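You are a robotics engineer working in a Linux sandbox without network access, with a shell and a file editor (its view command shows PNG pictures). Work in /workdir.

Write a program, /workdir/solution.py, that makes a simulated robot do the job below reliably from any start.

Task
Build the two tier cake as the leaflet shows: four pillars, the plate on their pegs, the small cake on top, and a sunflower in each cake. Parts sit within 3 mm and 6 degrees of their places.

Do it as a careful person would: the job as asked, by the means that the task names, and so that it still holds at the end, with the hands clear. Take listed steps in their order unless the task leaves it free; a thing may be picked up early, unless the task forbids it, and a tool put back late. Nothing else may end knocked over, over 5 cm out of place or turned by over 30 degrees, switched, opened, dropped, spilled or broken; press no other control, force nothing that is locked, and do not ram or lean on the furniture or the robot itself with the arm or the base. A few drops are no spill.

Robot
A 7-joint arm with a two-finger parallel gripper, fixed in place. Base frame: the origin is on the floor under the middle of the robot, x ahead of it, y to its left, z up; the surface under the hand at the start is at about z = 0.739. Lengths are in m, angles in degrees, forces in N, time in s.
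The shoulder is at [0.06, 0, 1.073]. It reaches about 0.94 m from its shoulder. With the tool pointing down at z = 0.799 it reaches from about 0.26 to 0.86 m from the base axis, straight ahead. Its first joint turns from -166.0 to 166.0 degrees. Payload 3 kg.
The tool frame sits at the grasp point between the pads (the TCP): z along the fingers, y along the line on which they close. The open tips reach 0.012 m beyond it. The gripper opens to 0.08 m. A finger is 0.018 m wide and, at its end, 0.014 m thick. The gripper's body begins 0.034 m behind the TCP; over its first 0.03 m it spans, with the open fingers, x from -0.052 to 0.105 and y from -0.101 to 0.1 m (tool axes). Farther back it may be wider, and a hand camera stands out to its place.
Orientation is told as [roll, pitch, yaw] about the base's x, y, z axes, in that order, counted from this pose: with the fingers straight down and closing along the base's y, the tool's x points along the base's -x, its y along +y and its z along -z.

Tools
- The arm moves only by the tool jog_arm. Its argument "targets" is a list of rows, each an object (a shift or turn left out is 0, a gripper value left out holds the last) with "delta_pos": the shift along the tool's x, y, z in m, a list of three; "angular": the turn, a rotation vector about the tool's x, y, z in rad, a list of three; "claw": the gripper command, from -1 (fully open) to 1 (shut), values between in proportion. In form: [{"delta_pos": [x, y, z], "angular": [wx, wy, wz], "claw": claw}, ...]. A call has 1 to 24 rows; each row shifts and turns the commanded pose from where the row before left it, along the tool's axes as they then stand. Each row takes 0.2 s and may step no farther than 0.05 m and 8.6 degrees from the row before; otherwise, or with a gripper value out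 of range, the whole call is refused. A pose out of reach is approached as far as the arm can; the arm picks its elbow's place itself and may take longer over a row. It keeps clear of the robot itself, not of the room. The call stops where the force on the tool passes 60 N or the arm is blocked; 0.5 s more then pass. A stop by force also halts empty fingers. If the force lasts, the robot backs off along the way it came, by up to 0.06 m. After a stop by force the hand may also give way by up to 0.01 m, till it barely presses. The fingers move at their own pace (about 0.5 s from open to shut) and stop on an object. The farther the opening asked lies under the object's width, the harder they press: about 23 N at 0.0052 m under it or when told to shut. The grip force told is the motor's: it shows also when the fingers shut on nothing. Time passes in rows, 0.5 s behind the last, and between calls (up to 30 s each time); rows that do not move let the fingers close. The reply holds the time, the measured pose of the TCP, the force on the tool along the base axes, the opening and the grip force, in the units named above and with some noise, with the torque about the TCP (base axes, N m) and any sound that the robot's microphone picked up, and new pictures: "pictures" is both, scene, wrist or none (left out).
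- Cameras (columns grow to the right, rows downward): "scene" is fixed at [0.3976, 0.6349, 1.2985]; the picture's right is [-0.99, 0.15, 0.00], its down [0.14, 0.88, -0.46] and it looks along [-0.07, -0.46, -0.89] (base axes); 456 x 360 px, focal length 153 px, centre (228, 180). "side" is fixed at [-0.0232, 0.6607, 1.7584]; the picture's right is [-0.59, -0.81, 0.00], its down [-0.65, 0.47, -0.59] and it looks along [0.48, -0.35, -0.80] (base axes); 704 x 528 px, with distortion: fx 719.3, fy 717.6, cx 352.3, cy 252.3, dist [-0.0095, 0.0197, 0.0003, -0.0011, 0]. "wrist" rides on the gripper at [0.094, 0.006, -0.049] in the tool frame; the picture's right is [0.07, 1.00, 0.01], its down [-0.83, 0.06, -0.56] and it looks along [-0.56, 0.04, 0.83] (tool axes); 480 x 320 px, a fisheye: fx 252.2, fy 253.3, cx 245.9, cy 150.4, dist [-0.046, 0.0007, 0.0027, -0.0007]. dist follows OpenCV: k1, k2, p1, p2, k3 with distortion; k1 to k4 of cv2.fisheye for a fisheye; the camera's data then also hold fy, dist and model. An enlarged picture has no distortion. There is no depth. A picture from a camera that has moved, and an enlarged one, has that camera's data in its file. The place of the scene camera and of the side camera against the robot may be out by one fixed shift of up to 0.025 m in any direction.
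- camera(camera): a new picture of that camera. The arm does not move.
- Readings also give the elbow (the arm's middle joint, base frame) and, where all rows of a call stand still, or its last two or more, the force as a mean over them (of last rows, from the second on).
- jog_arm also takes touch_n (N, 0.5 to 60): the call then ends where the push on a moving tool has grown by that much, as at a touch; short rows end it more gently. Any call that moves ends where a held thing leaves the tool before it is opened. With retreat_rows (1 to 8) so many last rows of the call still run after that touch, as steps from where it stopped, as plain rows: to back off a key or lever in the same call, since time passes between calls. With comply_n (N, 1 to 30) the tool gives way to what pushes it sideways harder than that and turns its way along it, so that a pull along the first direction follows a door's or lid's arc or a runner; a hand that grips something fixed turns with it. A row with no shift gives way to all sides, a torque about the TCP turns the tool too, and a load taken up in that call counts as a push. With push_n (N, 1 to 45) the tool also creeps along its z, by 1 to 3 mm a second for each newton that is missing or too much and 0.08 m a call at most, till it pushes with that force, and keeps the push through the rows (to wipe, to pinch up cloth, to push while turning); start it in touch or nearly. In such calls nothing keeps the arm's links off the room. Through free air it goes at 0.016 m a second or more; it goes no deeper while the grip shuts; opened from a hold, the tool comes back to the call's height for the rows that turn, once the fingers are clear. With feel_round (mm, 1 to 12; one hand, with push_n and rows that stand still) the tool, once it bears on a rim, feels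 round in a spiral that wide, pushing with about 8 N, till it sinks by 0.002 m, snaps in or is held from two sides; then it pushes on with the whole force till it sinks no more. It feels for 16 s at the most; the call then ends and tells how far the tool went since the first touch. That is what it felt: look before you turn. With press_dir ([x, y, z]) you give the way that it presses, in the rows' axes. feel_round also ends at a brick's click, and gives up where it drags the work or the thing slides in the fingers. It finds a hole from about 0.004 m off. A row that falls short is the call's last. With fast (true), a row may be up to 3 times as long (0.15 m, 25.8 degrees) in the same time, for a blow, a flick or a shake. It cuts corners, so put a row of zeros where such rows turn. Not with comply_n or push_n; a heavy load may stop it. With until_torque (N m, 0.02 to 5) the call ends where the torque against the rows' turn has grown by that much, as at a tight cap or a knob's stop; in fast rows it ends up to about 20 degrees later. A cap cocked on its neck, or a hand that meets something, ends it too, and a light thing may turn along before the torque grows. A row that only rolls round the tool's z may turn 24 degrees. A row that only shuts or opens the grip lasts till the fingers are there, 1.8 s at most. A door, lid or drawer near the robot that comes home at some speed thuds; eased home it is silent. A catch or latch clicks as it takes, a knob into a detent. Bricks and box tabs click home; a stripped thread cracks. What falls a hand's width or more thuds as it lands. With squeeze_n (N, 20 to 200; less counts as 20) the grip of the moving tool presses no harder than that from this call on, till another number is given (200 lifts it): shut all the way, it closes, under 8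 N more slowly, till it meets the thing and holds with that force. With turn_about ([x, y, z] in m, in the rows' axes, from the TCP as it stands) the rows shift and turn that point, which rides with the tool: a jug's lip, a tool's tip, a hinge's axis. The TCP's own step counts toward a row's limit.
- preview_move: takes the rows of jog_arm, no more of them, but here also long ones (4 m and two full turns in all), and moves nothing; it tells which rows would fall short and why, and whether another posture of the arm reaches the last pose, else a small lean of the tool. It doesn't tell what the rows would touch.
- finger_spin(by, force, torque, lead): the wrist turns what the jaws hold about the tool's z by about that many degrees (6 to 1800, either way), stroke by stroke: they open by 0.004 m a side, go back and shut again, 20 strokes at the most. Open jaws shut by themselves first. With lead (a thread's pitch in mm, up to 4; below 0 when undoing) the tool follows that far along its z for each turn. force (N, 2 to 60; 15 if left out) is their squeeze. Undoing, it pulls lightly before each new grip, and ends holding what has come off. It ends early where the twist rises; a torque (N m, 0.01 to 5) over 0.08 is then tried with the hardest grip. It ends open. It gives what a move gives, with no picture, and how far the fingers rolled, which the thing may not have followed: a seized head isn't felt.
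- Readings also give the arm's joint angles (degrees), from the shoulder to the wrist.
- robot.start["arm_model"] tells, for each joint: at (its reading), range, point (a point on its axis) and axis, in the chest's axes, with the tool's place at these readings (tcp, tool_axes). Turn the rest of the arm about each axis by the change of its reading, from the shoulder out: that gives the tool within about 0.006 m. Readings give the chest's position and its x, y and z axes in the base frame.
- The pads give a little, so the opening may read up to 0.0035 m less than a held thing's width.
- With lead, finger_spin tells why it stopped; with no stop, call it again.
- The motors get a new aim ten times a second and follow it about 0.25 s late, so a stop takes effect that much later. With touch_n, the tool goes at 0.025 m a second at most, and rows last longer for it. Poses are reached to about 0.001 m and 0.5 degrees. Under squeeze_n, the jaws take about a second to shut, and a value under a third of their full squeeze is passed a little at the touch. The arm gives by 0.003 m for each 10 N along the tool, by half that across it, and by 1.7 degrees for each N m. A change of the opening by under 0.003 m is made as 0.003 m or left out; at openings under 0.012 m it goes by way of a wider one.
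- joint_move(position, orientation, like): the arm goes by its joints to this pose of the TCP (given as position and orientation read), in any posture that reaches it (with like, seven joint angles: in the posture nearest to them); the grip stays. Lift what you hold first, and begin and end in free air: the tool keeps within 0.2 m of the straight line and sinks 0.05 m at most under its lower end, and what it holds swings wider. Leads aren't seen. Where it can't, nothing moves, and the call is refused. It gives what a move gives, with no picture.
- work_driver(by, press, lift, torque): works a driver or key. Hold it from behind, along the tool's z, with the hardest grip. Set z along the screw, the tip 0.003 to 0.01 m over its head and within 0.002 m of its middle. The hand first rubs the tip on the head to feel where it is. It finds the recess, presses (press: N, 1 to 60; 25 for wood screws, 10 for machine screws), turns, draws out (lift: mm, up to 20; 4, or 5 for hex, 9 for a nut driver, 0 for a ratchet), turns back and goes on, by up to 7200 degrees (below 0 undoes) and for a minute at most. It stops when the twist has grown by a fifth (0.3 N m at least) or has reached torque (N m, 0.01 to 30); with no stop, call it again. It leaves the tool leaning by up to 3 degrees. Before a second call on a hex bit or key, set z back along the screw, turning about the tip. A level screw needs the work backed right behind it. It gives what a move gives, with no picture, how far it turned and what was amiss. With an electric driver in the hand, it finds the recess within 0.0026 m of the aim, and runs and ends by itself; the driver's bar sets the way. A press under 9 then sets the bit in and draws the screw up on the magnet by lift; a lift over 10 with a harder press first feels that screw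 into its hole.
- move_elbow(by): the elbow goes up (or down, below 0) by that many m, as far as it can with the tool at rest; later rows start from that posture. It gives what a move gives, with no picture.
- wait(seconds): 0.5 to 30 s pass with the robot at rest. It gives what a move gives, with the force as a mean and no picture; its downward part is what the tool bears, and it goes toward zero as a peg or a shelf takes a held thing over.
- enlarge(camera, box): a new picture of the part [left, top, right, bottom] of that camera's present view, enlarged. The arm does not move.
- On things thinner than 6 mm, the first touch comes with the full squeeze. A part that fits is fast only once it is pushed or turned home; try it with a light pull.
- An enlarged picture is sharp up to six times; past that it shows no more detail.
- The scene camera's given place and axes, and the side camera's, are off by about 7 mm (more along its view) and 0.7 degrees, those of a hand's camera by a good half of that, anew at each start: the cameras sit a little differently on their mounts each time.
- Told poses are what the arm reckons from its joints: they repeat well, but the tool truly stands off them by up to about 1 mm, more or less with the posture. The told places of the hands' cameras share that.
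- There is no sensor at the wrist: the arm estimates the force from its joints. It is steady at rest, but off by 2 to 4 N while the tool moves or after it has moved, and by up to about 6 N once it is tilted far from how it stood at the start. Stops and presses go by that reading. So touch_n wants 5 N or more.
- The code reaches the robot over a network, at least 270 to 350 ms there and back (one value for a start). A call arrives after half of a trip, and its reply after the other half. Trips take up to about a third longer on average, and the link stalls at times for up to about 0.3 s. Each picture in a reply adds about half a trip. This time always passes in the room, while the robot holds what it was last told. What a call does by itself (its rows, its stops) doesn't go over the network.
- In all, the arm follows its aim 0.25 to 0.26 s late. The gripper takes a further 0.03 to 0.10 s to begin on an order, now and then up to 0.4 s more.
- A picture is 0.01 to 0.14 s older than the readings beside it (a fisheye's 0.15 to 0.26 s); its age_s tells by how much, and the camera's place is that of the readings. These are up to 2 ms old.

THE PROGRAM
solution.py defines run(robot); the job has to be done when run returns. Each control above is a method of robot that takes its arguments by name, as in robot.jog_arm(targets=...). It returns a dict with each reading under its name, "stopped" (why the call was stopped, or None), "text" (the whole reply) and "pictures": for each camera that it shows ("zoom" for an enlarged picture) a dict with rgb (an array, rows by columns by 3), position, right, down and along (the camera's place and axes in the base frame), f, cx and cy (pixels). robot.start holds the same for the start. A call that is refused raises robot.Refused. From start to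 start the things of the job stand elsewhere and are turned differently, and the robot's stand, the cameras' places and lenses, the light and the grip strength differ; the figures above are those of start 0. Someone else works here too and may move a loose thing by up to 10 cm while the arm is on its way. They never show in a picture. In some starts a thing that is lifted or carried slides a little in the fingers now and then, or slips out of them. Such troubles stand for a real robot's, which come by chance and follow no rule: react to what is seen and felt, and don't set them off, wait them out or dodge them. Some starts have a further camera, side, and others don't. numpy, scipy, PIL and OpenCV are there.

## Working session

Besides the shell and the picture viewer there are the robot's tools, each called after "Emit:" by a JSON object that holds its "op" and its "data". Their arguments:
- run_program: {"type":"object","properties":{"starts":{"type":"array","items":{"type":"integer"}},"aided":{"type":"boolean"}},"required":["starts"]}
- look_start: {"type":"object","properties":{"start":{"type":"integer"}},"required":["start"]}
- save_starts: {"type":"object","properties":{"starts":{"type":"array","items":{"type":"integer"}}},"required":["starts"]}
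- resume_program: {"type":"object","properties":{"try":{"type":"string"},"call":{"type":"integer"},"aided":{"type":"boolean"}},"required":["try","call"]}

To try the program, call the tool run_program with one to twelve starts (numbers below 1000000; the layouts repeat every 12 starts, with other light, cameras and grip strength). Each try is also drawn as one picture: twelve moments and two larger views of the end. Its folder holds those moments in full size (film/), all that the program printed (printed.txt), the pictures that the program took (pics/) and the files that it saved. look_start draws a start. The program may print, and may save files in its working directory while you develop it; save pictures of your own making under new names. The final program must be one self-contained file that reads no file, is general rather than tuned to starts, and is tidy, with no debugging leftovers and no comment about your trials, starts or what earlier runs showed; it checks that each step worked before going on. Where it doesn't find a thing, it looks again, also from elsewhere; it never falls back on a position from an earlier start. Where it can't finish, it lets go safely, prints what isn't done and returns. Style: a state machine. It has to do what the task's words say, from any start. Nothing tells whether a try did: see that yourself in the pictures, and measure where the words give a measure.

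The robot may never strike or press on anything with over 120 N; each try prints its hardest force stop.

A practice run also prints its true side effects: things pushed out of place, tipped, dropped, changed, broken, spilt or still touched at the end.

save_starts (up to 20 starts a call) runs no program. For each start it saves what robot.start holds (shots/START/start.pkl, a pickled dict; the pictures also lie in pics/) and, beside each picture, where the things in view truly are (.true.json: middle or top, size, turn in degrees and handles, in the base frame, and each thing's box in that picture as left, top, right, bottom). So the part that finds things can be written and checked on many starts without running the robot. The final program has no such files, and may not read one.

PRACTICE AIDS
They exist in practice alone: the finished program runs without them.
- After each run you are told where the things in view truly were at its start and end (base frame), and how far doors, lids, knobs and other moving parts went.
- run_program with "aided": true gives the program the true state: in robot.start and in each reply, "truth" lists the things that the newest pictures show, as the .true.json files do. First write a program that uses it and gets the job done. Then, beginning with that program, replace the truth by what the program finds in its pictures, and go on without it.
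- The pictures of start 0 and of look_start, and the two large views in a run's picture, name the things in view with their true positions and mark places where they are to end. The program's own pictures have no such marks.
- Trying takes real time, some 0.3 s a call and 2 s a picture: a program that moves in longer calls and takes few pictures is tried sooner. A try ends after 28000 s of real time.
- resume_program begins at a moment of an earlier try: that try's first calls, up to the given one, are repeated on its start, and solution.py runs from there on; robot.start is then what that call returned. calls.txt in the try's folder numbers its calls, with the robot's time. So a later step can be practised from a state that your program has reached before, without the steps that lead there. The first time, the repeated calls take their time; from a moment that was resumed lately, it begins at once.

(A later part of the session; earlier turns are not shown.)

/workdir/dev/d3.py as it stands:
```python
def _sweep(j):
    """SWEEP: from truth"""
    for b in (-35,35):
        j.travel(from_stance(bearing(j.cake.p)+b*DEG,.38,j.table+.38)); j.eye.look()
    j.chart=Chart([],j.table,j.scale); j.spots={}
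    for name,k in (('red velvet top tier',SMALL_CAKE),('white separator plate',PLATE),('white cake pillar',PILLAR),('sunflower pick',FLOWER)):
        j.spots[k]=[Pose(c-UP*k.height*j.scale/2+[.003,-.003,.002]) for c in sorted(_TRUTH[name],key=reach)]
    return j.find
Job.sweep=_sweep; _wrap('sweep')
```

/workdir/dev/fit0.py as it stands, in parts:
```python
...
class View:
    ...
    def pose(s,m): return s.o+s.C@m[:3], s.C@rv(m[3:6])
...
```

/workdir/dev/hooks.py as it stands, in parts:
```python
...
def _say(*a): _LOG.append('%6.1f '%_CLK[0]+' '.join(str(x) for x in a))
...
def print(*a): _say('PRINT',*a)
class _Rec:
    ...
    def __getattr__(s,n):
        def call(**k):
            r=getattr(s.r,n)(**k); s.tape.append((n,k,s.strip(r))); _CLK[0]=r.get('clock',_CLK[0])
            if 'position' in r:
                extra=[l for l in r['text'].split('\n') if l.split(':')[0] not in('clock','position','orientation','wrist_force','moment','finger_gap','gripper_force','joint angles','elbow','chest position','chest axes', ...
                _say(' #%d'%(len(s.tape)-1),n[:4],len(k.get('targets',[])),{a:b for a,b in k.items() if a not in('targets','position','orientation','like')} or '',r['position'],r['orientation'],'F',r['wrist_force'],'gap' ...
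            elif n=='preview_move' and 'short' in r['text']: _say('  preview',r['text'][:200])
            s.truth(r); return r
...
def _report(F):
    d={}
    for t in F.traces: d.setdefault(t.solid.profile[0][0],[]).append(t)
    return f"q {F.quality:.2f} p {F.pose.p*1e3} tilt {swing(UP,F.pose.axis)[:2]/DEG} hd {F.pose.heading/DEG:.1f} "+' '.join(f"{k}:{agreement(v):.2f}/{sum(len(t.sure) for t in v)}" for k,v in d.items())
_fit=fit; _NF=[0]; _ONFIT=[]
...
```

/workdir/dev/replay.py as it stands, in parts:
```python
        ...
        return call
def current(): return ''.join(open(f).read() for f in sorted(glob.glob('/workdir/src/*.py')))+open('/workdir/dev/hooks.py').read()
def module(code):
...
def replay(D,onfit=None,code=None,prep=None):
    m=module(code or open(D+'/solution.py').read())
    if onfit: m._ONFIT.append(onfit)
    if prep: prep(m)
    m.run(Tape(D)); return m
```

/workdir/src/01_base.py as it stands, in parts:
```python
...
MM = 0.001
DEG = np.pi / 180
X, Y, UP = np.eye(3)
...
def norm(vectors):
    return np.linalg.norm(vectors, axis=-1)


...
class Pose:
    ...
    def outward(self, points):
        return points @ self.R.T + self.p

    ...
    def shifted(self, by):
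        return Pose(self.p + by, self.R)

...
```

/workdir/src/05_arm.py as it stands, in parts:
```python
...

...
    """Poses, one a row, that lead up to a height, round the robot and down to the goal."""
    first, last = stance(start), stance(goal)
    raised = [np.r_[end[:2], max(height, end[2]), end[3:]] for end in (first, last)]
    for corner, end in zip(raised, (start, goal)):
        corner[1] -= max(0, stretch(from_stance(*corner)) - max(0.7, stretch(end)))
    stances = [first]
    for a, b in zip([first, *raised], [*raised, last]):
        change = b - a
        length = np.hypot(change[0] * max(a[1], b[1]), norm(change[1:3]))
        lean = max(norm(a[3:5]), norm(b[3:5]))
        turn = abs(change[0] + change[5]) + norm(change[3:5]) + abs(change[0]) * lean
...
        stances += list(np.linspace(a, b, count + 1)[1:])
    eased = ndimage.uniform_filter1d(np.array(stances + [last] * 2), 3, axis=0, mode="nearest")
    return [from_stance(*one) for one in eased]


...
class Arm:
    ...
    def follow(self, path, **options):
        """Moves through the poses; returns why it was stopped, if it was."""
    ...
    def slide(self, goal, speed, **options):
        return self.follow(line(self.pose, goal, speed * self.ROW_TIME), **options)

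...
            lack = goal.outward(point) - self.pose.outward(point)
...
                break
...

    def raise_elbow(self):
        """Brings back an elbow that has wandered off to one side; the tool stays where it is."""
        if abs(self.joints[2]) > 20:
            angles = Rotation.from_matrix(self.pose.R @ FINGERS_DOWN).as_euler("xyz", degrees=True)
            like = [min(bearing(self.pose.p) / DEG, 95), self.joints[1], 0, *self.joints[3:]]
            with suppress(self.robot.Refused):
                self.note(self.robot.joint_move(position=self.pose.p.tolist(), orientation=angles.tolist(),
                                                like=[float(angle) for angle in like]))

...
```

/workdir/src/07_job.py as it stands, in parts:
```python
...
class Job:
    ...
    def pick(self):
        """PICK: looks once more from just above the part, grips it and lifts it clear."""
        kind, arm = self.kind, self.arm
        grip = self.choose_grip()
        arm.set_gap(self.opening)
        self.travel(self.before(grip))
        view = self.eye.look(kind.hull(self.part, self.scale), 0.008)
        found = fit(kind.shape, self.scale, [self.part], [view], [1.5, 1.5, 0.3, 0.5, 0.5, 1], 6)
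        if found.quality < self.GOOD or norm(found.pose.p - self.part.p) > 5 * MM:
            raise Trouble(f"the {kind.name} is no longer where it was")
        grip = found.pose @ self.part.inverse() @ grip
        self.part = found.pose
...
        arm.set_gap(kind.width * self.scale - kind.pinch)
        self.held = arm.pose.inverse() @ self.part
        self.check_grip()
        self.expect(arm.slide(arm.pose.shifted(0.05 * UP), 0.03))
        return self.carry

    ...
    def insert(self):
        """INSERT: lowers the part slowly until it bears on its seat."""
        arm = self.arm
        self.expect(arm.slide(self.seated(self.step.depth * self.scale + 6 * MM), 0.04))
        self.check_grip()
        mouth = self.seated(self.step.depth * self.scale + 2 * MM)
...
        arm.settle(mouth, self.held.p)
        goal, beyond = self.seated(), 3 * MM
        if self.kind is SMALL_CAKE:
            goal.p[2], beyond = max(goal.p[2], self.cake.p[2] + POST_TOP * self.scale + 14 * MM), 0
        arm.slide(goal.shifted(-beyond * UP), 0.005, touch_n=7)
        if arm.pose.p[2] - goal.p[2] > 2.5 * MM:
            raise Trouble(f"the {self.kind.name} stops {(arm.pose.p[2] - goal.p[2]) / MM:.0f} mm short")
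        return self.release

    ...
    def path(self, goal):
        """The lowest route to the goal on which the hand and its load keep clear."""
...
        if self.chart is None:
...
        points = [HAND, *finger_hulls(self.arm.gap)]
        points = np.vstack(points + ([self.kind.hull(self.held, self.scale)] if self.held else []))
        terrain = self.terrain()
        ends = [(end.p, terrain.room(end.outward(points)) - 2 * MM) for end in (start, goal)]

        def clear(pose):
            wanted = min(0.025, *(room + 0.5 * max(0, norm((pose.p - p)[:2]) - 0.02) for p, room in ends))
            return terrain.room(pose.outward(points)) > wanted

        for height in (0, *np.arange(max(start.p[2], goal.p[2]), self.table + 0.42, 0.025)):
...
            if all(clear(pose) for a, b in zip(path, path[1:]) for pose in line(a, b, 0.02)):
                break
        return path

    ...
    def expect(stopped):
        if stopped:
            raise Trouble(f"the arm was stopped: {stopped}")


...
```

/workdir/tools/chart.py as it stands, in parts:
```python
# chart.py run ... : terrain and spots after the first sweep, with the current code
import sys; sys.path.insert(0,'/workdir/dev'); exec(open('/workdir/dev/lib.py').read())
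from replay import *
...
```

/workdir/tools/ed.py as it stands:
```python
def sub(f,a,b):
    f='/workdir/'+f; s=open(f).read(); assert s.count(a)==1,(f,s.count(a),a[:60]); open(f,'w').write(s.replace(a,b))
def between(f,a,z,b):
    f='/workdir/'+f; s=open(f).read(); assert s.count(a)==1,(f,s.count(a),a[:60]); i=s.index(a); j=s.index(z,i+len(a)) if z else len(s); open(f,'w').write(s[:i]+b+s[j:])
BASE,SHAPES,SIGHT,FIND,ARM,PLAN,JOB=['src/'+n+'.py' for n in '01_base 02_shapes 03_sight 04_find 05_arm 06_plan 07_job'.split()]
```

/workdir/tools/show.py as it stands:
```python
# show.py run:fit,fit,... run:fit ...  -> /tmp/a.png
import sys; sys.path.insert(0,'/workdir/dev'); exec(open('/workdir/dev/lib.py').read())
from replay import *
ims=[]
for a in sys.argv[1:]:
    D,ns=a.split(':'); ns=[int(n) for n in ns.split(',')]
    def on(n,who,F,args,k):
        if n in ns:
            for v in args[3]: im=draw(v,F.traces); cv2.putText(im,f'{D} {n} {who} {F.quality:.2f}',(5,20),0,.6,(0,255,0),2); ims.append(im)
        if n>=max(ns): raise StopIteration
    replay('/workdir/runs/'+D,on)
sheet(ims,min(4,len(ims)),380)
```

```bash
cd /workdir && grep -E ' Q |CRASH' runs/019_start2/log.txt
```

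```text
   9.8 Q arrive [-0.36  0.09  0.6  -0.07  0.19 -0.2 ]
  11.2 Q rest   [-0.36  0.09  0.6  -0.07  0.19 -0.2 ]
  14.0 Q zeros  [-0.36  0.09  0.6  -0.07  0.19 -0.2 ]
  18.1 Q spiral [-0.1  -0.48 -0.13  0.26 -0.12  0.3 ]
  22.4 Q spiral [ 0.11  0.28  0.26 -0.07  0.19 -0.2 ]
  26.5 Q spiral [-0.02  0.08  0.   -0.34 -0.23  0.3 ]
  29.9 Q runup  [ 0.28  0.08  0.2   0.26 -0.12 -0.2 ]
  33.3 Q runup  [-0.22  0.18 -0.3  -0.07  0.19 -0.2 ]
  36.7 Q runup  [ 0.58 -0.42 -0.1  -0.07  0.19  0.3 ]
  40.1 Q hold   [-0.42 -0.04 -0.48  0.26 -0.12 -0.2 ]
  43.4 Q hold   [ 0.09 -0.03  0.06 -0.12 -0.26  0.1 ]
  46.8 Q hold   [-0.23 -0.16  0.26  0.15  0.16  0.1 ]
  52.6 Q arrive [-0.21  0.4   0.    0.01  0.32  0.2 ]
  53.9 Q rest   [-0.21  0.4   0.    0.01  0.32  0.2 ]
  56.9 Q zeros  [-0.21  0.4   0.    0.01  0.32  0.2 ]
  61.1 Q spiral [-0.67 -0.72 -0.11  0.05 -0.44  0.2 ]
  65.3 Q spiral [ 0.33  0.07  0.29  0.01  0.32 -0.3 ]
  69.5 Q spiral [-0.38  0.5  -0.19  0.41 -0.04  0.2 ]
  72.9 Q runup  [ 0.22 -0.6   0.31 -0.26 -0.12  0.2 ]
  76.2 Q runup  [ 0.22  0.7  -0.99 -0.26 -0.12 -0.3 ]
  79.5 Q runup  [-0.48 -0.4   1.51  0.26  0.12  0.1 ]
  83.0 Q hold   [-0.88  0.15  0.06  0.26  0.12  0.1 ]
  86.4 Q hold   [ 0.04  0.23 -0.38 -0.1  -0.28  0.1 ]
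  89.7 Q hold   [ 0.01  0.07 -0.04 -0.41  0.04 -0.4 ]
  95.5 Q arrive [-0.38  0.04  0.1   0.3   0.05  0.  ]
  96.8 Q rest   [-0.38  0.04  0.    0.3   0.05  0.  ]
  99.6 Q zeros  [-0.38  0.04  0.    0.3   0.05  0.  ]
 103.9 Q spiral [-0.22  0.49  0.08 -0.41  0.03 -0.  ]
 108.1 Q spiral [ 0.1  -0.55 -0.44  0.3   0.05  0.  ]
 112.3 Q spiral [-0.05 -0.09  0.53 -0.41  0.03 -0.  ]
 115.8 Q runup  [ 0.25  0.81 -0.07  0.3   0.05  0.  ]
 119.2 Q runup  [-0.65 -1.29  0.23 -0.05 -0.31  0.  ]
 122.6 Q runup  [ 0.25  0.41 -0.37 -0.15  0.28 -0.  ]
 126.0 Q hold   [ 0.19  0.39 -0.02  0.3   0.05  0.  ]
 129.4 Q hold   [-0.33 -0.14 -0.24 -0.03 -0.41  0.  ]
 132.7 Q hold   [ 0.34 -0.45  0.01 -0.07  0.39 -0.  ]
 140.0 Q arrive [ 0.28 -0.29  0.7  -0.08  0.21 -0.1 ]
 141.4 Q rest   [ 0.28 -0.29  0.7  -0.08  0.21 -0.1 ]
 144.2 Q zeros  [ 0.28 -0.29  0.7  -0.08  0.21 -0.1 ]
 148.3 Q spiral [ 0.26  0.16  0.06 -0.08  0.21 -0.1 ]
 152.6 Q spiral [-0.42 -0.17 -0.72  0.29 -0.13 -0.1 ]
 156.7 Q spiral [ 0.64 -0.36  0.37 -0.08  0.21  0.4 ]
 160.1 Q runup  [ 0.04  0.64 -0.03 -0.42 -0.16 -0.1 ]
 163.5 Q runup  [-0.76 -0.66 -0.03  0.29 -0.13 -0.1 ]
 166.9 Q runup  [ 1.24 -0.26  0.47 -0.08  0.21 -0.1 ]
 170.4 Q hold   [-0.29  0.2  -0.41 -0.08  0.21 -0.1 ]
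 173.8 Q hold   [ 0.15  0.17 -0.35  0.29 -0.12  0.4 ]
 177.2 Q hold   [-0.13 -0.69 -0.14 -0.04 -0.5  -0.1 ]
```

```bash
cd /workdir && cat > /tmp/e.py <<'E'
exec(open('/workdir/tools/ed.py').read())
between(ARM,'    def settle(','    def raise_elbow','''    def settle(self, goal, point=np.zeros(3), within=0.3 * MM):
        """Nudges the sticking joints until a point that rides with the tool stands over its goal."""
        for attempt in range(10):
            lack = goal.outward(point) - self.pose.outward(point)
            if norm(lack * (1, 1, 0.3)) < within * (1 + attempt / 8):
                break
            aim = self.pose.shifted(lack)
            self.follow([aim.shifted(1.5 * MM * UP), aim, aim, aim])

''')
sub(JOB,'''        self.expect(arm.slide(grip, 0.025, touch_n=9) or arm.settle(grip))
''','''        self.expect(arm.slide(grip, 0.025, touch_n=9))
        arm.settle(grip, within=0.7 * MM)
''')
sub(JOB,'''        self.expect(arm.slide(mouth, 0.01) or arm.settle(mouth, self.held.p))
''','''        self.expect(arm.slide(mouth, 0.01))
        arm.settle(mouth, self.held.p)
''')
sub(ARM,'def route(start, goal, height):','def route(start, goal, height, stride):')
sub(ARM,'''        count = int(np.ceil(max(length / 0.045, turn / (8.4 * DEG)) - 1e-6))''','''        count = int(np.ceil(max(length, 0.31 * turn) / stride - 1e-6))''')
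sub(JOB,'''        start = self.arm.pose
        if self.chart is None:
            return route(start, goal, goal.p[2])
''','''        start, stride = self.arm.pose, 0.022 if self.held else 0.045
        if self.chart is None:
            return route(start, goal, goal.p[2], stride)
''')
sub(JOB,'path = route(start, goal, height)','path = route(start, goal, height, stride)')
sub('dev/hooks.py',"{a:b for a,b in k.items() if a!='targets'} or ''","{a:b for a,b in k.items() if a not in('targets','position','orientation','like')} or ''")
sub('dev/hooks.py',"(r['stopped'] or '')[:90],extra or '')","(r['stopped'] or '')[:60],[e for e in extra if not e.startswith('stopped')] or '','j%d,%d'%(r['joint angles'][0],r['joint angles'][2]))")
E
python /tmp/e.py; ./mk dev/d3.py
cat > tools/lg <<'E'
#!/bin/bash
# lg run [from-pattern] [to-pattern]
sed -n "/${2:-CAL}/,/${3:-ZZZ}/p" /workdir/runs/$1/log.txt | grep -v ' wait ' | cut -c1-190
E
chmod +x tools/lg
```

```text
(no output)
```

Emit:
{"op": "run_program", "data": {"starts": [2,4], "aided": true}}

```text
start 2: the program ran to its end; ended at 557 s after 328 calls; force stops 0; side effects: tc upper is still touched; picture: runs/020_start2/film.png
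truly, at the start (base frame, m): large lemon ring cake middle [0.326, 0.396, 0.785], turned -67.0 degrees; white cake pillar middle [0.163, 0.547, 0.792], turned 34.0 degrees; white cake pillar middle [0.21, 0.573, 0.792], turned -147.0 degrees; white cake pillar middle [0.256, 0.6, 0.792], turned -168.0 degrees; white cake pillar middle [0.303, 0.626, 0.792], turned 162.0 degrees; sunflower pick middle [-0.034, 0.696, 0.762], turned 100.0 degrees; white separator plate middle [0.664, 0.132, 0.755], turned -113.0 degrees; red velvet top tier middle [0.47, 0.007, 0.793], turned -146.0 degrees; sunflower pick middle [0.07, 0.779, 0.762], turned 13.0 degrees; flower block middle [0.095, 0.652, 0.755], turned -52.0 degrees; pillar block middle [0.233, 0.587, 0.755], turned -60.0 degrees
truly, at the end (base frame, m): large lemon ring cake middle [0.327, 0.397, 0.785], turned -67.0 degrees; white cake pillar middle [0.35, 0.456, 0.85], turned 12.0 degrees; white cake pillar middle [0.267, 0.42, 0.85], turned -156.0 degrees; white cake pillar middle [0.386, 0.373, 0.85], turned 169.0 degrees; white cake pillar middle [0.303, 0.336, 0.85], turned 139.0 degrees; sunflower pick middle [0.326, 0.397, 0.825], turned 60.0 degrees; white separator plate middle [0.326, 0.397, 0.913], turned -66.0 degrees; red velvet top tier middle [0.322, 0.395, 0.96], turned -103.0 degrees; sunflower pick middle [0.07, 0.779, 0.762], turned 13.0 degrees; pillar block middle [0.233, 0.587, 0.755], turned -60.0 degrees; flower block middle [0.095, 0.652, 0.755], turned -52.0 degrees; leaflet middle [0.716, 0.464, 0.867], turned -51.0 degrees

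start 4: the program ran to its end; ended at 138 s after 81 calls; force stops 0; side effects: the hand isn't clear of tc flower0; picture: runs/020_start4/film.png
truly, at the start (base frame, m): large lemon ring cake middle [0.343, 0.462, 0.779], turned -9.0 degrees; white cake pillar middle [0.063, 0.554, 0.786], turned -100.0 degrees; white cake pillar middle [0.102, 0.587, 0.786], turned -93.0 degrees; white cake pillar middle [0.142, 0.62, 0.786], turned -42.0 degrees; white cake pillar middle [0.181, 0.653, 0.786], turned 56.0 degrees; sunflower pick middle [-0.078, 0.668, 0.757], turned 119.0 degrees; white separator plate middle [0.629, 0.292, 0.75], turned -54.0 degrees; red velvet top tier middle [0.505, 0.143, 0.788], turned -24.0 degrees; sunflower pick middle [0.096, 0.822, 0.757], turned 95.0 degrees; pillar block middle [0.122, 0.603, 0.751], turned -50.0 degrees; flower block middle [0.101, 0.717, 0.76], turned 130.0 degrees
truly, at the end (base frame, m): large lemon ring cake middle [0.342, 0.462, 0.779], turned -9.0 degrees; white cake pillar middle [0.063, 0.554, 0.786], turned -100.0 degrees; white cake pillar middle [0.102, 0.587, 0.786], turned -93.0 degrees; white cake pillar middle [0.142, 0.62, 0.786], turned -42.0 degrees; white cake pillar middle [0.181, 0.653, 0.786], turned 56.0 degrees; sunflower pick middle [0.342, 0.463, 0.828], turned 89.0 degrees; white separator plate middle [0.629, 0.292, 0.75], turned -54.0 degrees; red velvet top tier middle [0.505, 0.143, 0.788], turned -24.0 degrees; sunflower pick middle [0.096, 0.822, 0.757], turned 95.0 degrees; pillar block middle [0.122, 0.603, 0.751], turned -50.0 degrees; flower block middle [0.101, 0.717, 0.76], turned 130.0 degrees; leaflet middle [0.744, 0.561, 0.858], turned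 -41.0 degrees
```

```bash
cd /workdir && for s in 2 4; do grep -E 'PRINT|BUILT|held|CRASH' runs/020_start$s/log.txt | cut -c1-170; tools/lg 020_start$s | tail -12; echo; done
```

```text
 106.6  #58 jog_ 3 {'squeeze_n': 20} [-0.0335, 0.6968, 0.7917] [0.2, -0.1, 91.7] F [-1.0, 0.2, -0.2] gap 0.0302 4.5 stopped in row 3: the held thing left the tool; the co
 107.9   held [-0.01  0.22 55.2 ] axis [-0.13 -0.46] tcp in part [-0.23 -0.13 54.01]
 112.4   held [-0.75  0.28 55.25] axis [ 0.37 -0.58] tcp in part [-0.27 -0.39 54.07]
 125.2   held [ 0.48  0.15 55.01] axis [-0.3  -0.46] tcp in part [-0.28  0.19 53.84]
 128.9   held [ 0.52  0.2  55.  ] axis [-0.25 -0.48] tcp in part [-0.26  0.27 53.83]
 149.6 PRINT done: sunflower in the large cake
 149.6   BUILT sunflower in the large cake [  0.57   0.19 -31.59] tilt 0.2 hd -106.7
 173.0   held [ 0.86  1.47 89.96] axis [-0.7  -0.97] tcp in part [-0.11 -0.2  88.05]
 177.5   held [-0.6   1.29 90.31] axis [ 0.25 -0.87] tcp in part [-0.12 -0.17 88.39]
 186.1   held [-0.56  1.72 90.53] axis [ 0.32 -1.42] tcp in part [-0.51  0.08 88.61]
 189.8   held [-0.25  1.37 90.26] axis [ 0.03 -0.94] tcp in part [-0.16 -0.16 88.34]
 226.3 PRINT done: pillar 1
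 226.3   BUILT pillar 1 [ 63.45  -0.52 -33.08] tilt 0.1 hd -90.0
 248.7   held [ 0.66  1.09 89.26] axis [-0.3  -0.73] tcp in part [ 0.01  0.2  87.35]
 253.3   held [-0.98  0.95 89.57] axis [ 0.7  -0.66] tcp in part [-0.05  0.14 87.66]
 261.5   held [-0.79  0.95 89.56] axis [ 0.54 -0.63] tcp in part [-0.02  0.05 87.66]
 265.1   held [-0.6   1.01 89.45] axis [ 0.45 -0.71] tcp in part [-0.06  0.13 87.54]
 289.8 PRINT done: pillar 2
 289.8   BUILT pillar 2 [ -0.66  62.83 -32.02] tilt 0.6 hd -75.0
 312.7   held [ 0.98 -0.49 89.84] axis [-0.67  0.26] tcp in part [-0.1  -0.05 87.92]
 317.1   held [-1.06 -0.62 90.64] axis [0.66 0.43] tcp in part [ 0.05 -0.02 88.71]
 329.0   held [ 0.46 -0.34 90.1 ] axis [-0.57  0.18] tcp in part [-0.16 -0.39 88.17]
 332.7   held [-0.51 -0.33 90.36] axis [0.13 0.15] tcp in part [-0.16 -0.27 88.42]
 360.8 PRINT done: pillar 4
 360.8   BUILT pillar 4 [  0.28 -62.87 -32.17] tilt 0.1 hd -90.0
 383.7   held [ 1.17 -0.43 89.31] axis [-0.66  0.16] tcp in part [-0.14  0.19 87.4 ]
 388.1   held [ 0.11 -0.33 89.69] axis [0.09 0.05] tcp in part [-0.18  0.29 87.77]
 401.8   held [ 0.63 -0.21 89.33] axis [-0.1  -0.02] tcp in part [-0.12  0.5  87.42]
 405.6   held [ 0.37 -0.05 89.34] axis [ 0.26 -0.15] tcp in part [-0.08  0.79 87.43]
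 435.1 PRINT done: pillar 3
 435.1   BUILT pillar 3 [-63.51  -0.14 -31.69] tilt 0.3 hd -90.0
 461.0   held [-0.15 -0.14 29.48] axis [ 0.37 -0.25] tcp in part [ 0.11  0.24 28.85]
 465.6   held [-0.1  -0.09 29.49] axis [ 0.34 -0.17] tcp in part [ 0.11  0.14 28.86]
 479.6   held [-0.27 -0.32 29.67] axis [ 0.4  -0.03] tcp in part [ 0.05  0.33 29.04]
 483.2   held [-0.26 -0.29 29.7 ] axis [ 0.42 -0.07] tcp in part [ 0.06  0.32 29.07]
 497.9 PRINT done: plate on the pillars
 497.9   BUILT plate on the pillars [ 0.14  0.11 59.91] tilt 0.1 hd 1.0
 522.7  #306 jog_ 3 {'squeeze_n': 20} [0.4651, 0.0423, 0.7991] [-0.2, 0.0, 9.2] F [-0.5, -0.6, -2.1] gap 0.0494 0.0 stopped in row 3: the held thing left the tool; the co
 524.0   held [ -5.78 -38.51  36.44] axis [6.08 1.69] tcp in part [ 8.38 35.68 37.15]
 528.6   held [ -3.14 -36.55  40.56] axis [ 3.93 -0.95] tcp in part [ 8.88 35.32 39.21]
 544.5   held [ -3.46 -36.35  42.74] axis [ 2.94 -2.87] tcp in part [ 8.87 36.59 40.12]
 548.3   held [ -3.47 -36.24  43.91] axis [ 1.88 -3.92] tcp in part [ 8.78 37.36 40.53]
 556.4 PRINT insert: the small cake stops 15 mm short
 556.4 PRINT not done: small cake on the plate, sunflower in the small cake
 544.5 STATE insert small cake on the plate call 320
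 546.9  #321 jog_ 5  [0.2952, 0.4187, 0.9793] [-2.7, 2.7, 52.7] F [-2.4, -0.4, -4.0] gap 0.0452 1.1   j54,6
 546.9     true red velvet top tier [0.324, 0.396, 0.969] yaw -102.0 tilt 5 [0.931, 1.008]
 548.3   fit60 check_grip q 0.67 p [326.53 396.48 937.12] tilt [-0.01  1.5 ] hd 69.0 72.7:0.48/93 57.3:0.87/72 moved [-0.08  0.   -1.17]
 548.3   held [ -3.47 -36.24  43.91] axis [ 1.88 -3.92] tcp in part [ 8.78 37.36 40.53]
 550.3  #324 jog_ 3  [0.2948, 0.4202, 0.9755] [-3.6, 1.8, 52.2] F [-1.7, -1.6, -3.5] gap 0.0452 1.5   j54,7
 550.3     true red velvet top tier [0.323, 0.397, 0.966] yaw -103.0 tilt 4 [0.93, 1.002]
 551.9  #325 jog_ 4  [0.2948, 0.4188, 0.9757] [-3.6, 1.8, 52.1] F [-0.9, -0.9, -3.6] gap 0.0452 1.5   j54,6
 556.4  #326 jog_ 24 {'touch_n': 7} [0.294, 0.4179, 0.9613] [-4.1, 1.8, 51.9] F [-1.3, -1.7, -1.2] gap 0.0455 3.1 stopped in row 17: the force on the tool changed by as much   j54,7
 556.4     true red velvet top tier [0.322, 0.395, 0.96] yaw -103.0 tilt 6 [0.923, 0.996]
 556.4 PRINT insert: the small cake stops 15 mm short
 556.4 PRINT not done: small cake on the plate, sunflower in the small cake

 107.6   held [ 0.16 -1.24 54.15] axis [-0.57  1.1 ] tcp in part [-0.3  -0.33 55.54]
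 112.1   held [-0.11 -1.14 54.01] axis [-0.22  1.02] tcp in part [-0.25 -0.26 55.4 ]
 124.3   held [ 0.15 -1.22 54.05] axis [-0.44  1.12] tcp in part [-0.23 -0.22 55.44]
 128.2   held [ 0.53 -1.29 53.85] axis [-0.52  1.05] tcp in part [-0.28  0.12 55.24]
 138.2  #79 jog_ 13 {'touch_n': 7} [0.3418, 0.4622, 0.8562] [0.9, -0.6, 65.0] F [2.3, -2.0, -0.8] gap 0.0262 14.2 stopped in row 1: the held thing left the tool; the comm
 138.2 PRINT insert: the sunflower stops 10 mm short
 138.2 PRINT not done: sunflower in the large cake, pillar 1, pillar 2, pillar 4, pillar 3, plate on the pillars, small cake on the plate, sunflower in the small cake
 126.8  #73 jog_ 5  [0.3412, 0.4621, 0.8852] [1.1, -0.6, 64.5] F [-0.9, -0.6, -1.7] gap 0.0294 3.2   j68,-9
 126.8     true sunflower pick [0.341, 0.462, 0.857] yaw 89.0 tilt 0 [0.832, 0.883]
 128.2   fit10 check_grip q 0.93 p [341.64 462.25 831.3 ] tilt [ 0.04 -0.  ] hd -10.9 17.1:0.75/55 40.25:0.93/95 38.85:0.95/89 moved [-0.1  -0.37  0.19]
 128.2   held [ 0.53 -1.29 53.85] axis [-0.52  1.05] tcp in part [-0.28  0.12 55.24]
 130.1  #76 jog_ 3  [0.3415, 0.463, 0.8803] [1.0, -0.6, 64.5] F [-0.3, -0.5, -0.8] gap 0.0294 2.7   j68,-9
 130.1     true sunflower pick [0.342, 0.463, 0.852] yaw 89.0 tilt 0 [0.827, 0.878]
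 131.8  #77 jog_ 4  [0.3413, 0.4626, 0.8801] [1.0, -0.6, 64.5] F [-0.1, 0.0, -1.4] gap 0.0294 2.7   j68,-9
 137.4  #78 jog_ 24 {'touch_n': 7} [0.3413, 0.4624, 0.8561] [1.0, -0.6, 65.0] F [1.3, -1.9, -1.1] gap 0.0293 3.0   j70,-11
 137.4     true sunflower pick [0.342, 0.463, 0.828] yaw 89.0 tilt 1 [0.802, 0.854]
 138.2  #79 jog_ 13 {'touch_n': 7} [0.3418, 0.4622, 0.8562] [0.9, -0.6, 65.0] F [2.3, -2.0, -0.8] gap 0.0262 14.2 stopped in row 1: the held thing left the tool; the commande  j70,-11
 138.2 PRINT insert: the sunflower stops 10 mm short
 138.2 PRINT not done: sunflower in the large cake, pillar 1, pillar 2, pillar 4, pillar 3, plate on the pillars, small cake on the plate, sunflower in the small cake
```

```bash
cd /workdir && sed -n '/STATE find small/,/STATE insert small/p' runs/020_start2/log.txt | cut -c1-200; echo; sed -n '/STATE insert pillar 1/,/BUILT/p' runs/020_start2/log.txt | cut -c1-200; sed -n '/STATE pick sun/,/STATE carry/p' runs/020_start4/log.txt | cut -c1-200; python tools/show.py 020_start2:55,56,59
```

```text
 497.9 STATE find small cake on the plate call 292
 501.7  #293 jog_ 12  [0.406, 0.1025, 0.9659] [0.0, 0.1, 16.6] F [-1.9, -1.9, -1.7] gap 0.0369 0.0   j30,-14
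 503.1  #294 wait 0 {'seconds': 0.5} [0.406, 0.1027, 0.9659] [-0.1, 0.2, 16.6] F [-1.9, -2.0, -1.6] gap 0.0369 0.0   j30,-14
 506.1  #296 jog_ 8  [0.4077, -0.0956, 0.9659] [0.4, 0.0, -15.3] F [-1.5, -2.0, -0.8] gap 0.0369 0.0   j9,-27
 507.8  #297 join 0  [0.4077, -0.0955, 0.9661] [0.5, 0.1, -15.2] F [-1.4, -2.1, -0.5] gap 0.0369 0.0   j-9,-6
 509.1  #298 wait 0 {'seconds': 0.5} [0.4077, -0.0955, 0.9663] [0.5, 0.1, -15.2] F [-1.4, -2.4, -0.7] gap 0.0369 0.1   j-9,-6
 509.1   fit53 inspect q 0.89 p [471.71   6.6  763.78] tilt [0.15 0.26] hd 0.0 72.7:0.97/257 57.3:0.75/182 moved [-1.29  2.6  -2.61]
 509.1   fit54 inspect q 0.89 p [471.71   6.59 763.75] tilt [0.15 0.26] hd 24.0 72.7:0.97/258 57.3:0.76/182 moved [ 0.01 -0.   -0.02]
 509.1 STATE pick small cake on the plate call 299
 512.1  #301 jog_ 3 {'squeeze_n': 20} [0.4077, -0.0955, 0.9662] [0.5, 0.1, -15.2] F [-1.2, -2.4, -0.6] gap 0.0569 0.1   j-9,-6
 514.5  #302 jog_ 8  [0.4672, 0.042, 0.8688] [0.1, 0.3, 8.9] F [-1.7, -1.3, -0.9] gap 0.0569 0.1   j4,1
 515.9  #303 wait 0 {'seconds': 0.5} [0.4671, 0.0417, 0.8689] [0.1, 0.3, 8.8] F [-1.6, -1.1, -1.1] gap 0.0569 0.1   j4,1
 515.9   fit55 pick q 0.80 p [471.34   7.   763.82] tilt [-0.07  0.19] hd 24.0 72.7:0.94/110 57.3:0.55/76 moved [-0.37  0.41  0.06]
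 520.1  #305 jog_ 14 {'touch_n': 9} [0.4659, 0.0423, 0.7986] [0.1, 0.3, 8.8] F [-0.8, -0.6, -1.9] gap 0.0569 0.1   j4,1
 522.7  #306 jog_ 3 {'squeeze_n': 20} [0.4651, 0.0423, 0.7991] [-0.2, 0.0, 9.2] F [-0.5, -0.6, -2.1] gap 0.0494 0.0 stopped in row 3: the held thing left the tool; the commande  j4,1
 524.0  #307 wait 0 {'seconds': 0.5} [0.4649, 0.0423, 0.799] [-0.2, 0.1, 9.1] F [-0.8, -0.9, -2.0] gap 0.0455 3.8   j4,0
 524.0     true red velvet top tier [0.472, 0.008, 0.793] yaw -145.0 tilt 0 [0.764, 0.822]
 524.0   fit56 check_grip q 0.66 p [476.41   5.38 762.38] tilt [-0.92 -6.2 ] hd 25.2 72.7:0.46/93 57.3:0.88/70 moved [ 5.63 -1.92 -1.03]
 524.0   held [ -5.78 -38.51  36.44] axis [6.08 1.69] tcp in part [ 8.38 35.68 37.15]
 527.3  #309 jog_ 9  [0.4646, 0.0429, 0.8495] [-0.1, 0.0, 9.2] F [-0.2, -2.8, -2.4] gap 0.0452 1.8   j4,1
 527.3     true red velvet top tier [0.47, 0.007, 0.838] yaw -146.0 tilt 5 [0.802, 0.873]
 527.3 STATE carry small cake on the plate call 309
 528.6  #310 wait 0 {'seconds': 0.5} [0.4646, 0.0429, 0.8494] [-0.1, 0.1, 9.2] F [-0.3, -3.1, -2.4] gap 0.0452 1.5   j4,1
 528.6   fit57 check_grip q 0.68 p [473.37   7.36 808.59] tilt [ 1.44 -3.63] hd 23.9 72.7:0.49/94 57.3:0.87/71 moved [-2.92  1.51 -4.12]
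 528.6   held [ -3.14 -36.55  40.56] axis [ 3.93 -0.95] tcp in part [ 8.88 35.32 39.21]
 535.2  #313 jog_ 24  [0.3588, 0.4039, 1.1] [-0.9, 3.7, 51.6] F [-2.5, -0.4, -1.7] gap 0.0452 1.5   j27,25
 535.2     true red velvet top tier [0.387, 0.381, 1.089] yaw -103.0 tilt 7 [1.048, 1.13]
 536.6  #314 jog_ 3  [0.3472, 0.4184, 1.1112] [-1.2, 4.1, 53.4] F [-0.6, -1.5, -2.3] gap 0.0452 2.0   j28,26
 536.6     true red velvet top tier [0.376, 0.396, 1.1] yaw -102.0 tilt 7 [1.059, 1.142]
 538.4  #315 join 0  [0.3472, 0.4183, 1.1109] [-1.2, 4.1, 53.3] F [-0.8, -1.2, -2.6] gap 0.0452 1.3   j53,2
 539.7  #316 wait 0 {'seconds': 0.5} [0.3472, 0.4182, 1.1111] [-1.2, 4.1, 53.3] F [-1.3, -1.4, -2.6] gap 0.0452 1.5   j53,2
 539.7   fit58 check_cake q 0.87 p [327.1  396.94 833.45] tilt [-0.02 -0.04] hd 68.2 78.4:0.84/132 4.25:0.93/68 3.9:0.58/28 moved [ 0.19  0.39 -0.04]
 543.1  #318 jog_ 9  [0.2969, 0.4182, 1.0116] [-1.2, 4.1, 53.3] F [-1.4, -0.5, -2.0] gap 0.0452 2.0   j54,5
 543.1     true red velvet top tier [0.325, 0.396, 1.001] yaw -102.0 tilt 7 [0.959, 1.042]
 544.5  #319 wait 0 {'seconds': 0.5} [0.2969, 0.4182, 1.0117] [-1.2, 4.1, 53.3] F [-1.3, -0.6, -1.9] gap 0.0452 1.5   j54,5
 544.5   fit59 check_grip q 0.67 p [326.73 396.43 969.64] tilt [-0.04  2.05] hd 68.9 72.7:0.48/93 57.3:0.87/71 moved [-0.02  0.21 -2.21]
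 544.5   held [ -3.46 -36.35  42.74] axis [ 2.94 -2.87] tcp in part [ 8.87 36.59 40.12]
 544.5 STATE insert small cake on the plate call 320

 186.1 STATE insert pillar 1 call 107
 188.4  #108 jog_ 5  [0.3507, 0.4568, 0.9307] [-1.1, 0.4, 52.7] F [-1.8, -1.6, -0.7] gap 0.0192 16.9   j59,-2
 188.4     true white cake pillar [0.35, 0.456, 0.89] yaw 12.0 tilt 0 [0.84, 0.94]
 189.8  #109 wait 0 {'seconds': 0.5} [0.3507, 0.4568, 0.9305] [-1.1, 0.4, 52.7] F [-1.8, -1.7, -0.7] gap 0.0192 17.7   j59,-2
 189.8   fit18 check_grip q 0.67 p [350.69 456.11 840.4 ] tilt [-0.45  0.1 ] hd -22.0 3:0.67/147 moved [ 0.09 -0.46  0.28]
 189.8   held [-0.25  1.37 90.26] axis [ 0.03 -0.94] tcp in part [-0.16 -0.16 88.34]
 191.7  #111 jog_ 3  [0.3504, 0.4565, 0.9265] [-1.1, -0.2, 53.3] F [-1.0, -0.6, -1.2] gap 0.0192 16.7   j59,-2
 191.7     true white cake pillar [0.35, 0.456, 0.885] yaw 13.0 tilt 0 [0.835, 0.935]
 193.3  #112 jog_ 4  [0.3504, 0.4564, 0.9265] [-1.1, -0.2, 53.2] F [-1.1, -0.3, -1.0] gap 0.0192 17.5   j59,-2
 195.0  #113 jog_ 4  [0.3503, 0.4549, 0.9261] [-1.1, -0.2, 53.2] F [-1.0, -1.0, -2.2] gap 0.0192 17.2   j59,-2
 196.6  #114 jog_ 4  [0.3503, 0.4568, 0.9267] [-1.1, -0.2, 53.2] F [-0.4, -1.5, -2.3] gap 0.0192 16.7   j63,-6
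 198.3  #115 jog_ 4  [0.3506, 0.4556, 0.9263] [-1.1, -0.2, 53.2] F [-1.2, -0.7, -2.4] gap 0.0192 16.7   j63,-6
 200.2  #116 jog_ 4  [0.3496, 0.4561, 0.9262] [-1.1, -0.2, 53.2] F [-0.9, -0.5, -3.0] gap 0.0192 17.2   j63,-6
 201.8  #117 jog_ 4  [0.3496, 0.4562, 0.9263] [-1.1, -0.2, 53.2] F [-1.3, -0.5, -3.0] gap 0.0192 16.7   j63,-6
 203.4  #118 jog_ 4  [0.3514, 0.4562, 0.9266] [-1.1, -0.2, 53.2] F [-1.6, -1.1, -3.1] gap 0.0192 17.4   j63,-6
 205.0  #119 jog_ 4  [0.3496, 0.4561, 0.9261] [-1.1, -0.2, 53.2] F [-1.1, -0.5, -2.3] gap 0.0192 16.5   j63,-5
 206.6  #120 jog_ 4  [0.3505, 0.4557, 0.9273] [-1.1, -0.2, 53.2] F [-1.5, -0.8, -1.4] gap 0.0192 17.3   j63,-6
 212.3  #121 jog_ 24 {'touch_n': 7} [0.3508, 0.4563, 0.9033] [-1.1, -0.2, 52.7] F [-0.8, -0.7, -2.9] gap 0.0192 16.9   j63,-5
 212.3     true white cake pillar [0.35, 0.456, 0.862] yaw 12.0 tilt 0 [0.812, 0.912]
 216.4  #122 jog_ 16 {'touch_n': 7} [0.3511, 0.4564, 0.8895] [-1.0, 0.3, 52.8] F [-0.7, -3.4, 14.2] gap 0.0195 18.4   j63,-5
 216.4     true white cake pillar [0.351, 0.456, 0.85] yaw 11.0 tilt 0 [0.8, 0.9]
 216.4 STATE release pillar 1 call 122
 218.5  #123 jog_ 3 {'squeeze_n': 20} [0.3507, 0.4563, 0.8887] [-1.0, 0.3, 52.8] F [0.5, -0.8, 0.3] gap 0.0341 0.1   j63,-5
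 221.1  #124 jog_ 9  [0.3508, 0.4556, 0.9567] [-1.0, 0.3, 52.8] F [-0.3, -0.9, -2.2] gap 0.0341 0.1   j62,-5
 221.1 STATE verify pillar 1 call 124
 222.5  #125 wait 0 {'seconds': 0.5} [0.3509, 0.4557, 0.9567] [-1.0, 0.3, 52.8] F [-0.4, -0.8, -2.2] gap 0.0341 0.1   j62,-5
 225.0  #127 jog_ 6  [0.3511, 0.456, 1.0572] [-1.0, 0.3, 52.8] F [-2.9, 0.1, -1.8] gap 0.0341 0.1   j61,-4
 226.3  #128 wait 0 {'seconds': 0.5} [0.3511, 0.4561, 1.057] [-1.0, 0.3, 52.8] F [-2.9, 0.0, -1.7] gap 0.0341 0.1   j61,-4
 226.3   fit19 verify q 0.69 p [351.51 456.53 799.68] tilt [-0.06 -0.13] hd -21.8 3:0.69/303 moved [ 0.67  0.22 -0.7 ]
 226.3 PRINT done: pillar 1
 226.3   BUILT pillar 1 [ 63.45  -0.52 -33.08] tilt 0.1 hd -90.0
  92.7 STATE pick sunflower in the large cake call 53
  96.3  #55 jog_ 3 {'squeeze_n': 20} [-0.156, 0.5599, 0.9621] [0.0, -0.3, 110.8] F [-0.9, -0.1, -1.2] gap 0.0449 0.2   j102,9
  98.5  #56 jog_ 7  [-0.0766, 0.6686, 0.8543] [0.0, 0.2, 94.9] F [-1.1, -0.9, -1.0] gap 0.0449 0.0   j97,4
  99.9  #57 wait 0 {'seconds': 0.5} [-0.0767, 0.6687, 0.8544] [0.0, 0.1, 94.9] F [-1.2, -0.8, -1.0] gap 0.0449 0.1   j97,4
  99.9   fit5 pick q 0.99 p [-78.13 667.7  731.55] tilt [-0.27  0.22] hd 19.8 17.1:0.94/84 40.25:0.96/132 38.85:0.96/132 moved [-1.39  0.01  0.1 ]
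 104.1  #59 jog_ 14 {'touch_n': 9} [-0.0785, 0.6682, 0.7859] [0.2, 0.5, 94.9] F [0.3, -1.2, 2.3] gap 0.0449 0.2   j98,3
 106.2  #60 jog_ 3 {'squeeze_n': 20} [-0.0786, 0.668, 0.7858] [0.5, 0.3, 94.9] F [0.3, -1.4, 2.3] gap 0.0295 2.7   j98,3
 107.6  #61 wait 0 {'seconds': 0.5} [-0.0786, 0.668, 0.7858] [0.5, 0.3, 94.9] F [0.1, -1.3, 2.2] gap 0.0295 3.7   j98,3
 107.6   fit6 check_grip q 0.94 p [-77.8  667.9  731.21] tilt [-0.82 -0.56] hd 19.5 17.1:0.75/56 40.25:0.95/94 38.85:0.95/88 moved [ 0.33 -0.07  0.09]
 107.6   held [ 0.16 -1.24 54.15] axis [-0.57  1.1 ] tcp in part [-0.3  -0.33 55.54]
 110.8  #63 jog_ 9  [-0.0782, 0.6683, 0.8351] [0.6, 0.3, 94.9] F [0.2, -0.1, -0.9] gap 0.0294 2.8   j98,4
 110.8     true sunflower pick [-0.077, 0.668, 0.807] yaw 119.0 tilt 1 [0.781, 0.833]
 110.8 STATE carry sunflower in the large cake call 63
```

View /tmp/a.png

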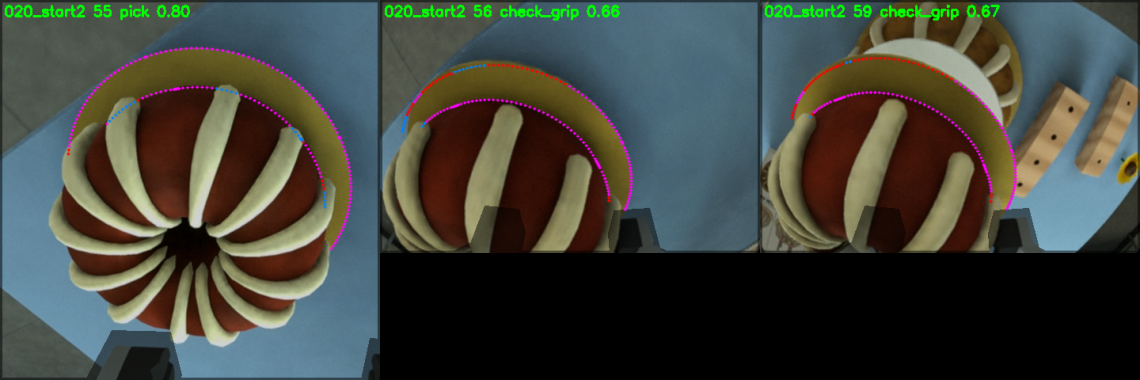

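```bash
cd /workdir && cat > /tmp/v.py <<'E'
import sys; sys.path.insert(0,'/workdir/dev'); exec(open('/workdir/dev/lib.py').read())
from replay import *
def on(n,who,F,args,k):
    if n in (56,59):
        shape,S,g,vs=args[:4]; m=sys.modules['sol']; v=vs[0]; print(n)
        for kx in (0,.02,.04,.06,.08,.1,.12,.14,.16):
            v.squash=kx
            G=m._fit(shape,S,g,vs,[5,5,5,5,5,5],6,v.tool); print(kx,m._report(G),(G.pose.p-g[0].p)*1e3,'mad %.3f'%np.median(abs(G.traces[0].misses)))
        v.squash=0
    if n==59: raise StopIteration
replay('/workdir/runs/020_start2',on)
E
python /tmp/v.py | cut -c1-200
cat > dev/d5.py <<'E'
def run(robot):
    r=_Rec(robot)
    try:
        for k in range(3): r.wait(seconds=.5)
        r.jog_arm(targets=[{'delta_pos':[0,0,.001]}]*4,touch_n=7)
        r.jog_arm(targets=[{'delta_pos':[0,0,.001]}]*3,touch_n=7)
        for g in (45,33,29.5,35,29,35,28.5,35,28,35,27,35,26,35,29,28.5,28,27.5,27,45):
            _say('ASK',g); r.jog_arm(targets=[{'claw':1-g/40}],squeeze_n=200); r.wait(seconds=.5)
    finally: open('log.txt','w').write('\n'.join(_LOG)+'\n')
E
./mk dev/d5.py; sed -n 76,82p runs/020_start4/calls.txt | cut -c1-150
```

```text
56
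0 q 0.67 p [476.61   5.43 761.37] tilt [-0.41 -5.58] hd 24.6 72.7:0.47/92 57.3:0.87/71 [ 5.83 -1.87 -2.04] mad 0.633
0.02 q 0.71 p [474.87   5.78 757.  ] tilt [1.94 1.86] hd 25.9 72.7:0.53/95 57.3:0.90/73 [ 4.1  -1.52 -6.41] mad 0.564
0.04 q 0.82 p [474.03   5.81 758.79] tilt [1.82 1.78] hd 25.6 72.7:0.71/95 57.3:0.90/73 [ 3.26 -1.49 -4.63] mad 0.402
0.06 q 0.92 p [473.27   5.87 760.75] tilt [1.64 1.69] hd 25.2 72.7:0.89/94 57.3:0.90/72 [ 2.5  -1.43 -2.66] mad 0.275
0.08 q 0.95 p [472.56   5.94 762.85] tilt [1.44 1.5 ] hd 24.9 72.7:0.95/92 57.3:0.90/72 [ 1.79 -1.36 -0.56] mad 0.142
0.1 q 0.94 p [471.81   6.15 764.71] tilt [1.1  1.78] hd 24.6 72.7:0.95/92 57.3:0.87/71 [ 1.04 -1.15  1.3 ] mad 0.162
0.12 q 0.91 p [471.07   6.43 766.36] tilt [0.68 2.26] hd 24.4 72.7:0.93/92 57.3:0.83/71 [ 0.3  -0.87  2.95] mad 0.246
0.14 q 0.85 p [470.35   6.71 768.06] tilt [0.2 2.6] hd 24.2 72.7:0.82/91 57.3:0.83/70 [-0.42 -0.59  4.65] mad 0.337
0.16 q 0.72 p [469.62   7.01 769.84] tilt [-0.3   2.79] hd 24.0 72.7:0.65/91 57.3:0.76/70 [-1.15 -0.29  6.43] mad 0.447
59
0 q 0.67 p [325.69 395.73 965.29] tilt [-2.34  7.35] hd 69.7 72.7:0.50/96 57.3:0.86/74 [-1.06 -0.49 -6.55] mad 0.525
0.02 q 0.74 p [325.02 395.23 966.96] tilt [-2.62  7.53] hd 69.4 72.7:0.60/95 57.3:0.86/74 [-1.73 -0.99 -4.88] mad 0.418
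0.04 q 0.91 p [324.49 394.86 968.81] tilt [-2.89  7.4 ] hd 69.1 72.7:0.90/95 57.3:0.86/73 [-2.27 -1.36 -3.03] mad 0.289
0.06 q 0.92 p [323.95 394.55 970.75] tilt [-3.19  7.3 ] hd 68.9 72.7:0.94/94 57.3:0.85/73 [-2.81 -1.67 -1.09] mad 0.152
0.08 q 0.92 p [323.33 394.29 972.43] tilt [-3.86  7.43] hd 68.7 72.7:0.94/93 57.3:0.83/72 [-3.42 -1.93  0.59] mad 0.076
0.1 q 0.92 p [322.72 394.09 974.16] tilt [-4.53  7.48] hd 68.5 72.7:0.94/93 57.3:0.83/72 [-4.03 -2.13  2.32] mad 0.170
0.12 q 0.92 p [322.11 393.89 975.85] tilt [-5.19  7.53] hd 68.3 72.7:0.94/93 57.3:0.83/71 [-4.64 -2.33  4.01] mad 0.276
0.14 q 0.88 p [321.54 393.71 977.52] tilt [-5.77  7.47] hd 68.2 72.7:0.88/93 57.3:0.83/71 [-5.21 -2.51  5.68] mad 0.330
0.16 q 0.70 p [321.39 392.41 973.55] tilt [-10.45   8.86] hd 70.0 72.7:0.63/99 57.3:0.75/72 [-5.37 -3.81  1.71] mad 0.373
76 130.1 s jog_arm
77 131.8 s jog_arm
78 137.4 s jog_arm
79 138.2 s jog_arm
```

Emit:
{"op": "resume_program", "data": {"try": "020_start4", "call": 78, "aided": true}}

```text
start 4: the program ran to its end; ended at 201 s after 45 calls; force stops 0; side effects: the hand isn't clear of tc flower0; picture: runs/021_start4/film.png
truly, at the start (base frame, m): large lemon ring cake middle [0.343, 0.462, 0.779], turned -9.0 degrees; white cake pillar middle [0.063, 0.554, 0.786], turned -100.0 degrees; white cake pillar middle [0.102, 0.587, 0.786], turned -93.0 degrees; white cake pillar middle [0.142, 0.62, 0.786], turned -42.0 degrees; white cake pillar middle [0.181, 0.653, 0.786], turned 56.0 degrees; sunflower pick middle [-0.078, 0.668, 0.757], turned 119.0 degrees; white separator plate middle [0.629, 0.292, 0.75], turned -54.0 degrees; red velvet top tier middle [0.505, 0.143, 0.788], turned -24.0 degrees; sunflower pick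 middle [0.096, 0.822, 0.757], turned 95.0 degrees; pillar block middle [0.122, 0.603, 0.751], turned -50.0 degrees; flower block middle [0.101, 0.717, 0.76], turned 130.0 degrees
truly, at the end (base frame, m): large lemon ring cake middle [0.341, 0.463, 0.779], turned -9.0 degrees; white cake pillar middle [0.063, 0.554, 0.786], turned -100.0 degrees; white cake pillar middle [0.102, 0.587, 0.786], turned -93.0 degrees; white cake pillar middle [0.142, 0.62, 0.786], turned -42.0 degrees; white cake pillar middle [0.181, 0.653, 0.786], turned 56.0 degrees; sunflower pick middle [0.341, 0.463, 0.818], turned 92.0 degrees; white separator plate middle [0.629, 0.292, 0.75], turned -54.0 degrees; red velvet top tier middle [0.505, 0.143, 0.788], turned -24.0 degrees; sunflower pick middle [0.096, 0.822, 0.757], turned 95.0 degrees; pillar block middle [0.122, 0.603, 0.751], turned -50.0 degrees; flower block middle [0.101, 0.717, 0.76], turned 130.0 degrees; leaflet middle [0.744, 0.561, 0.858], turned -41.0 degrees
```

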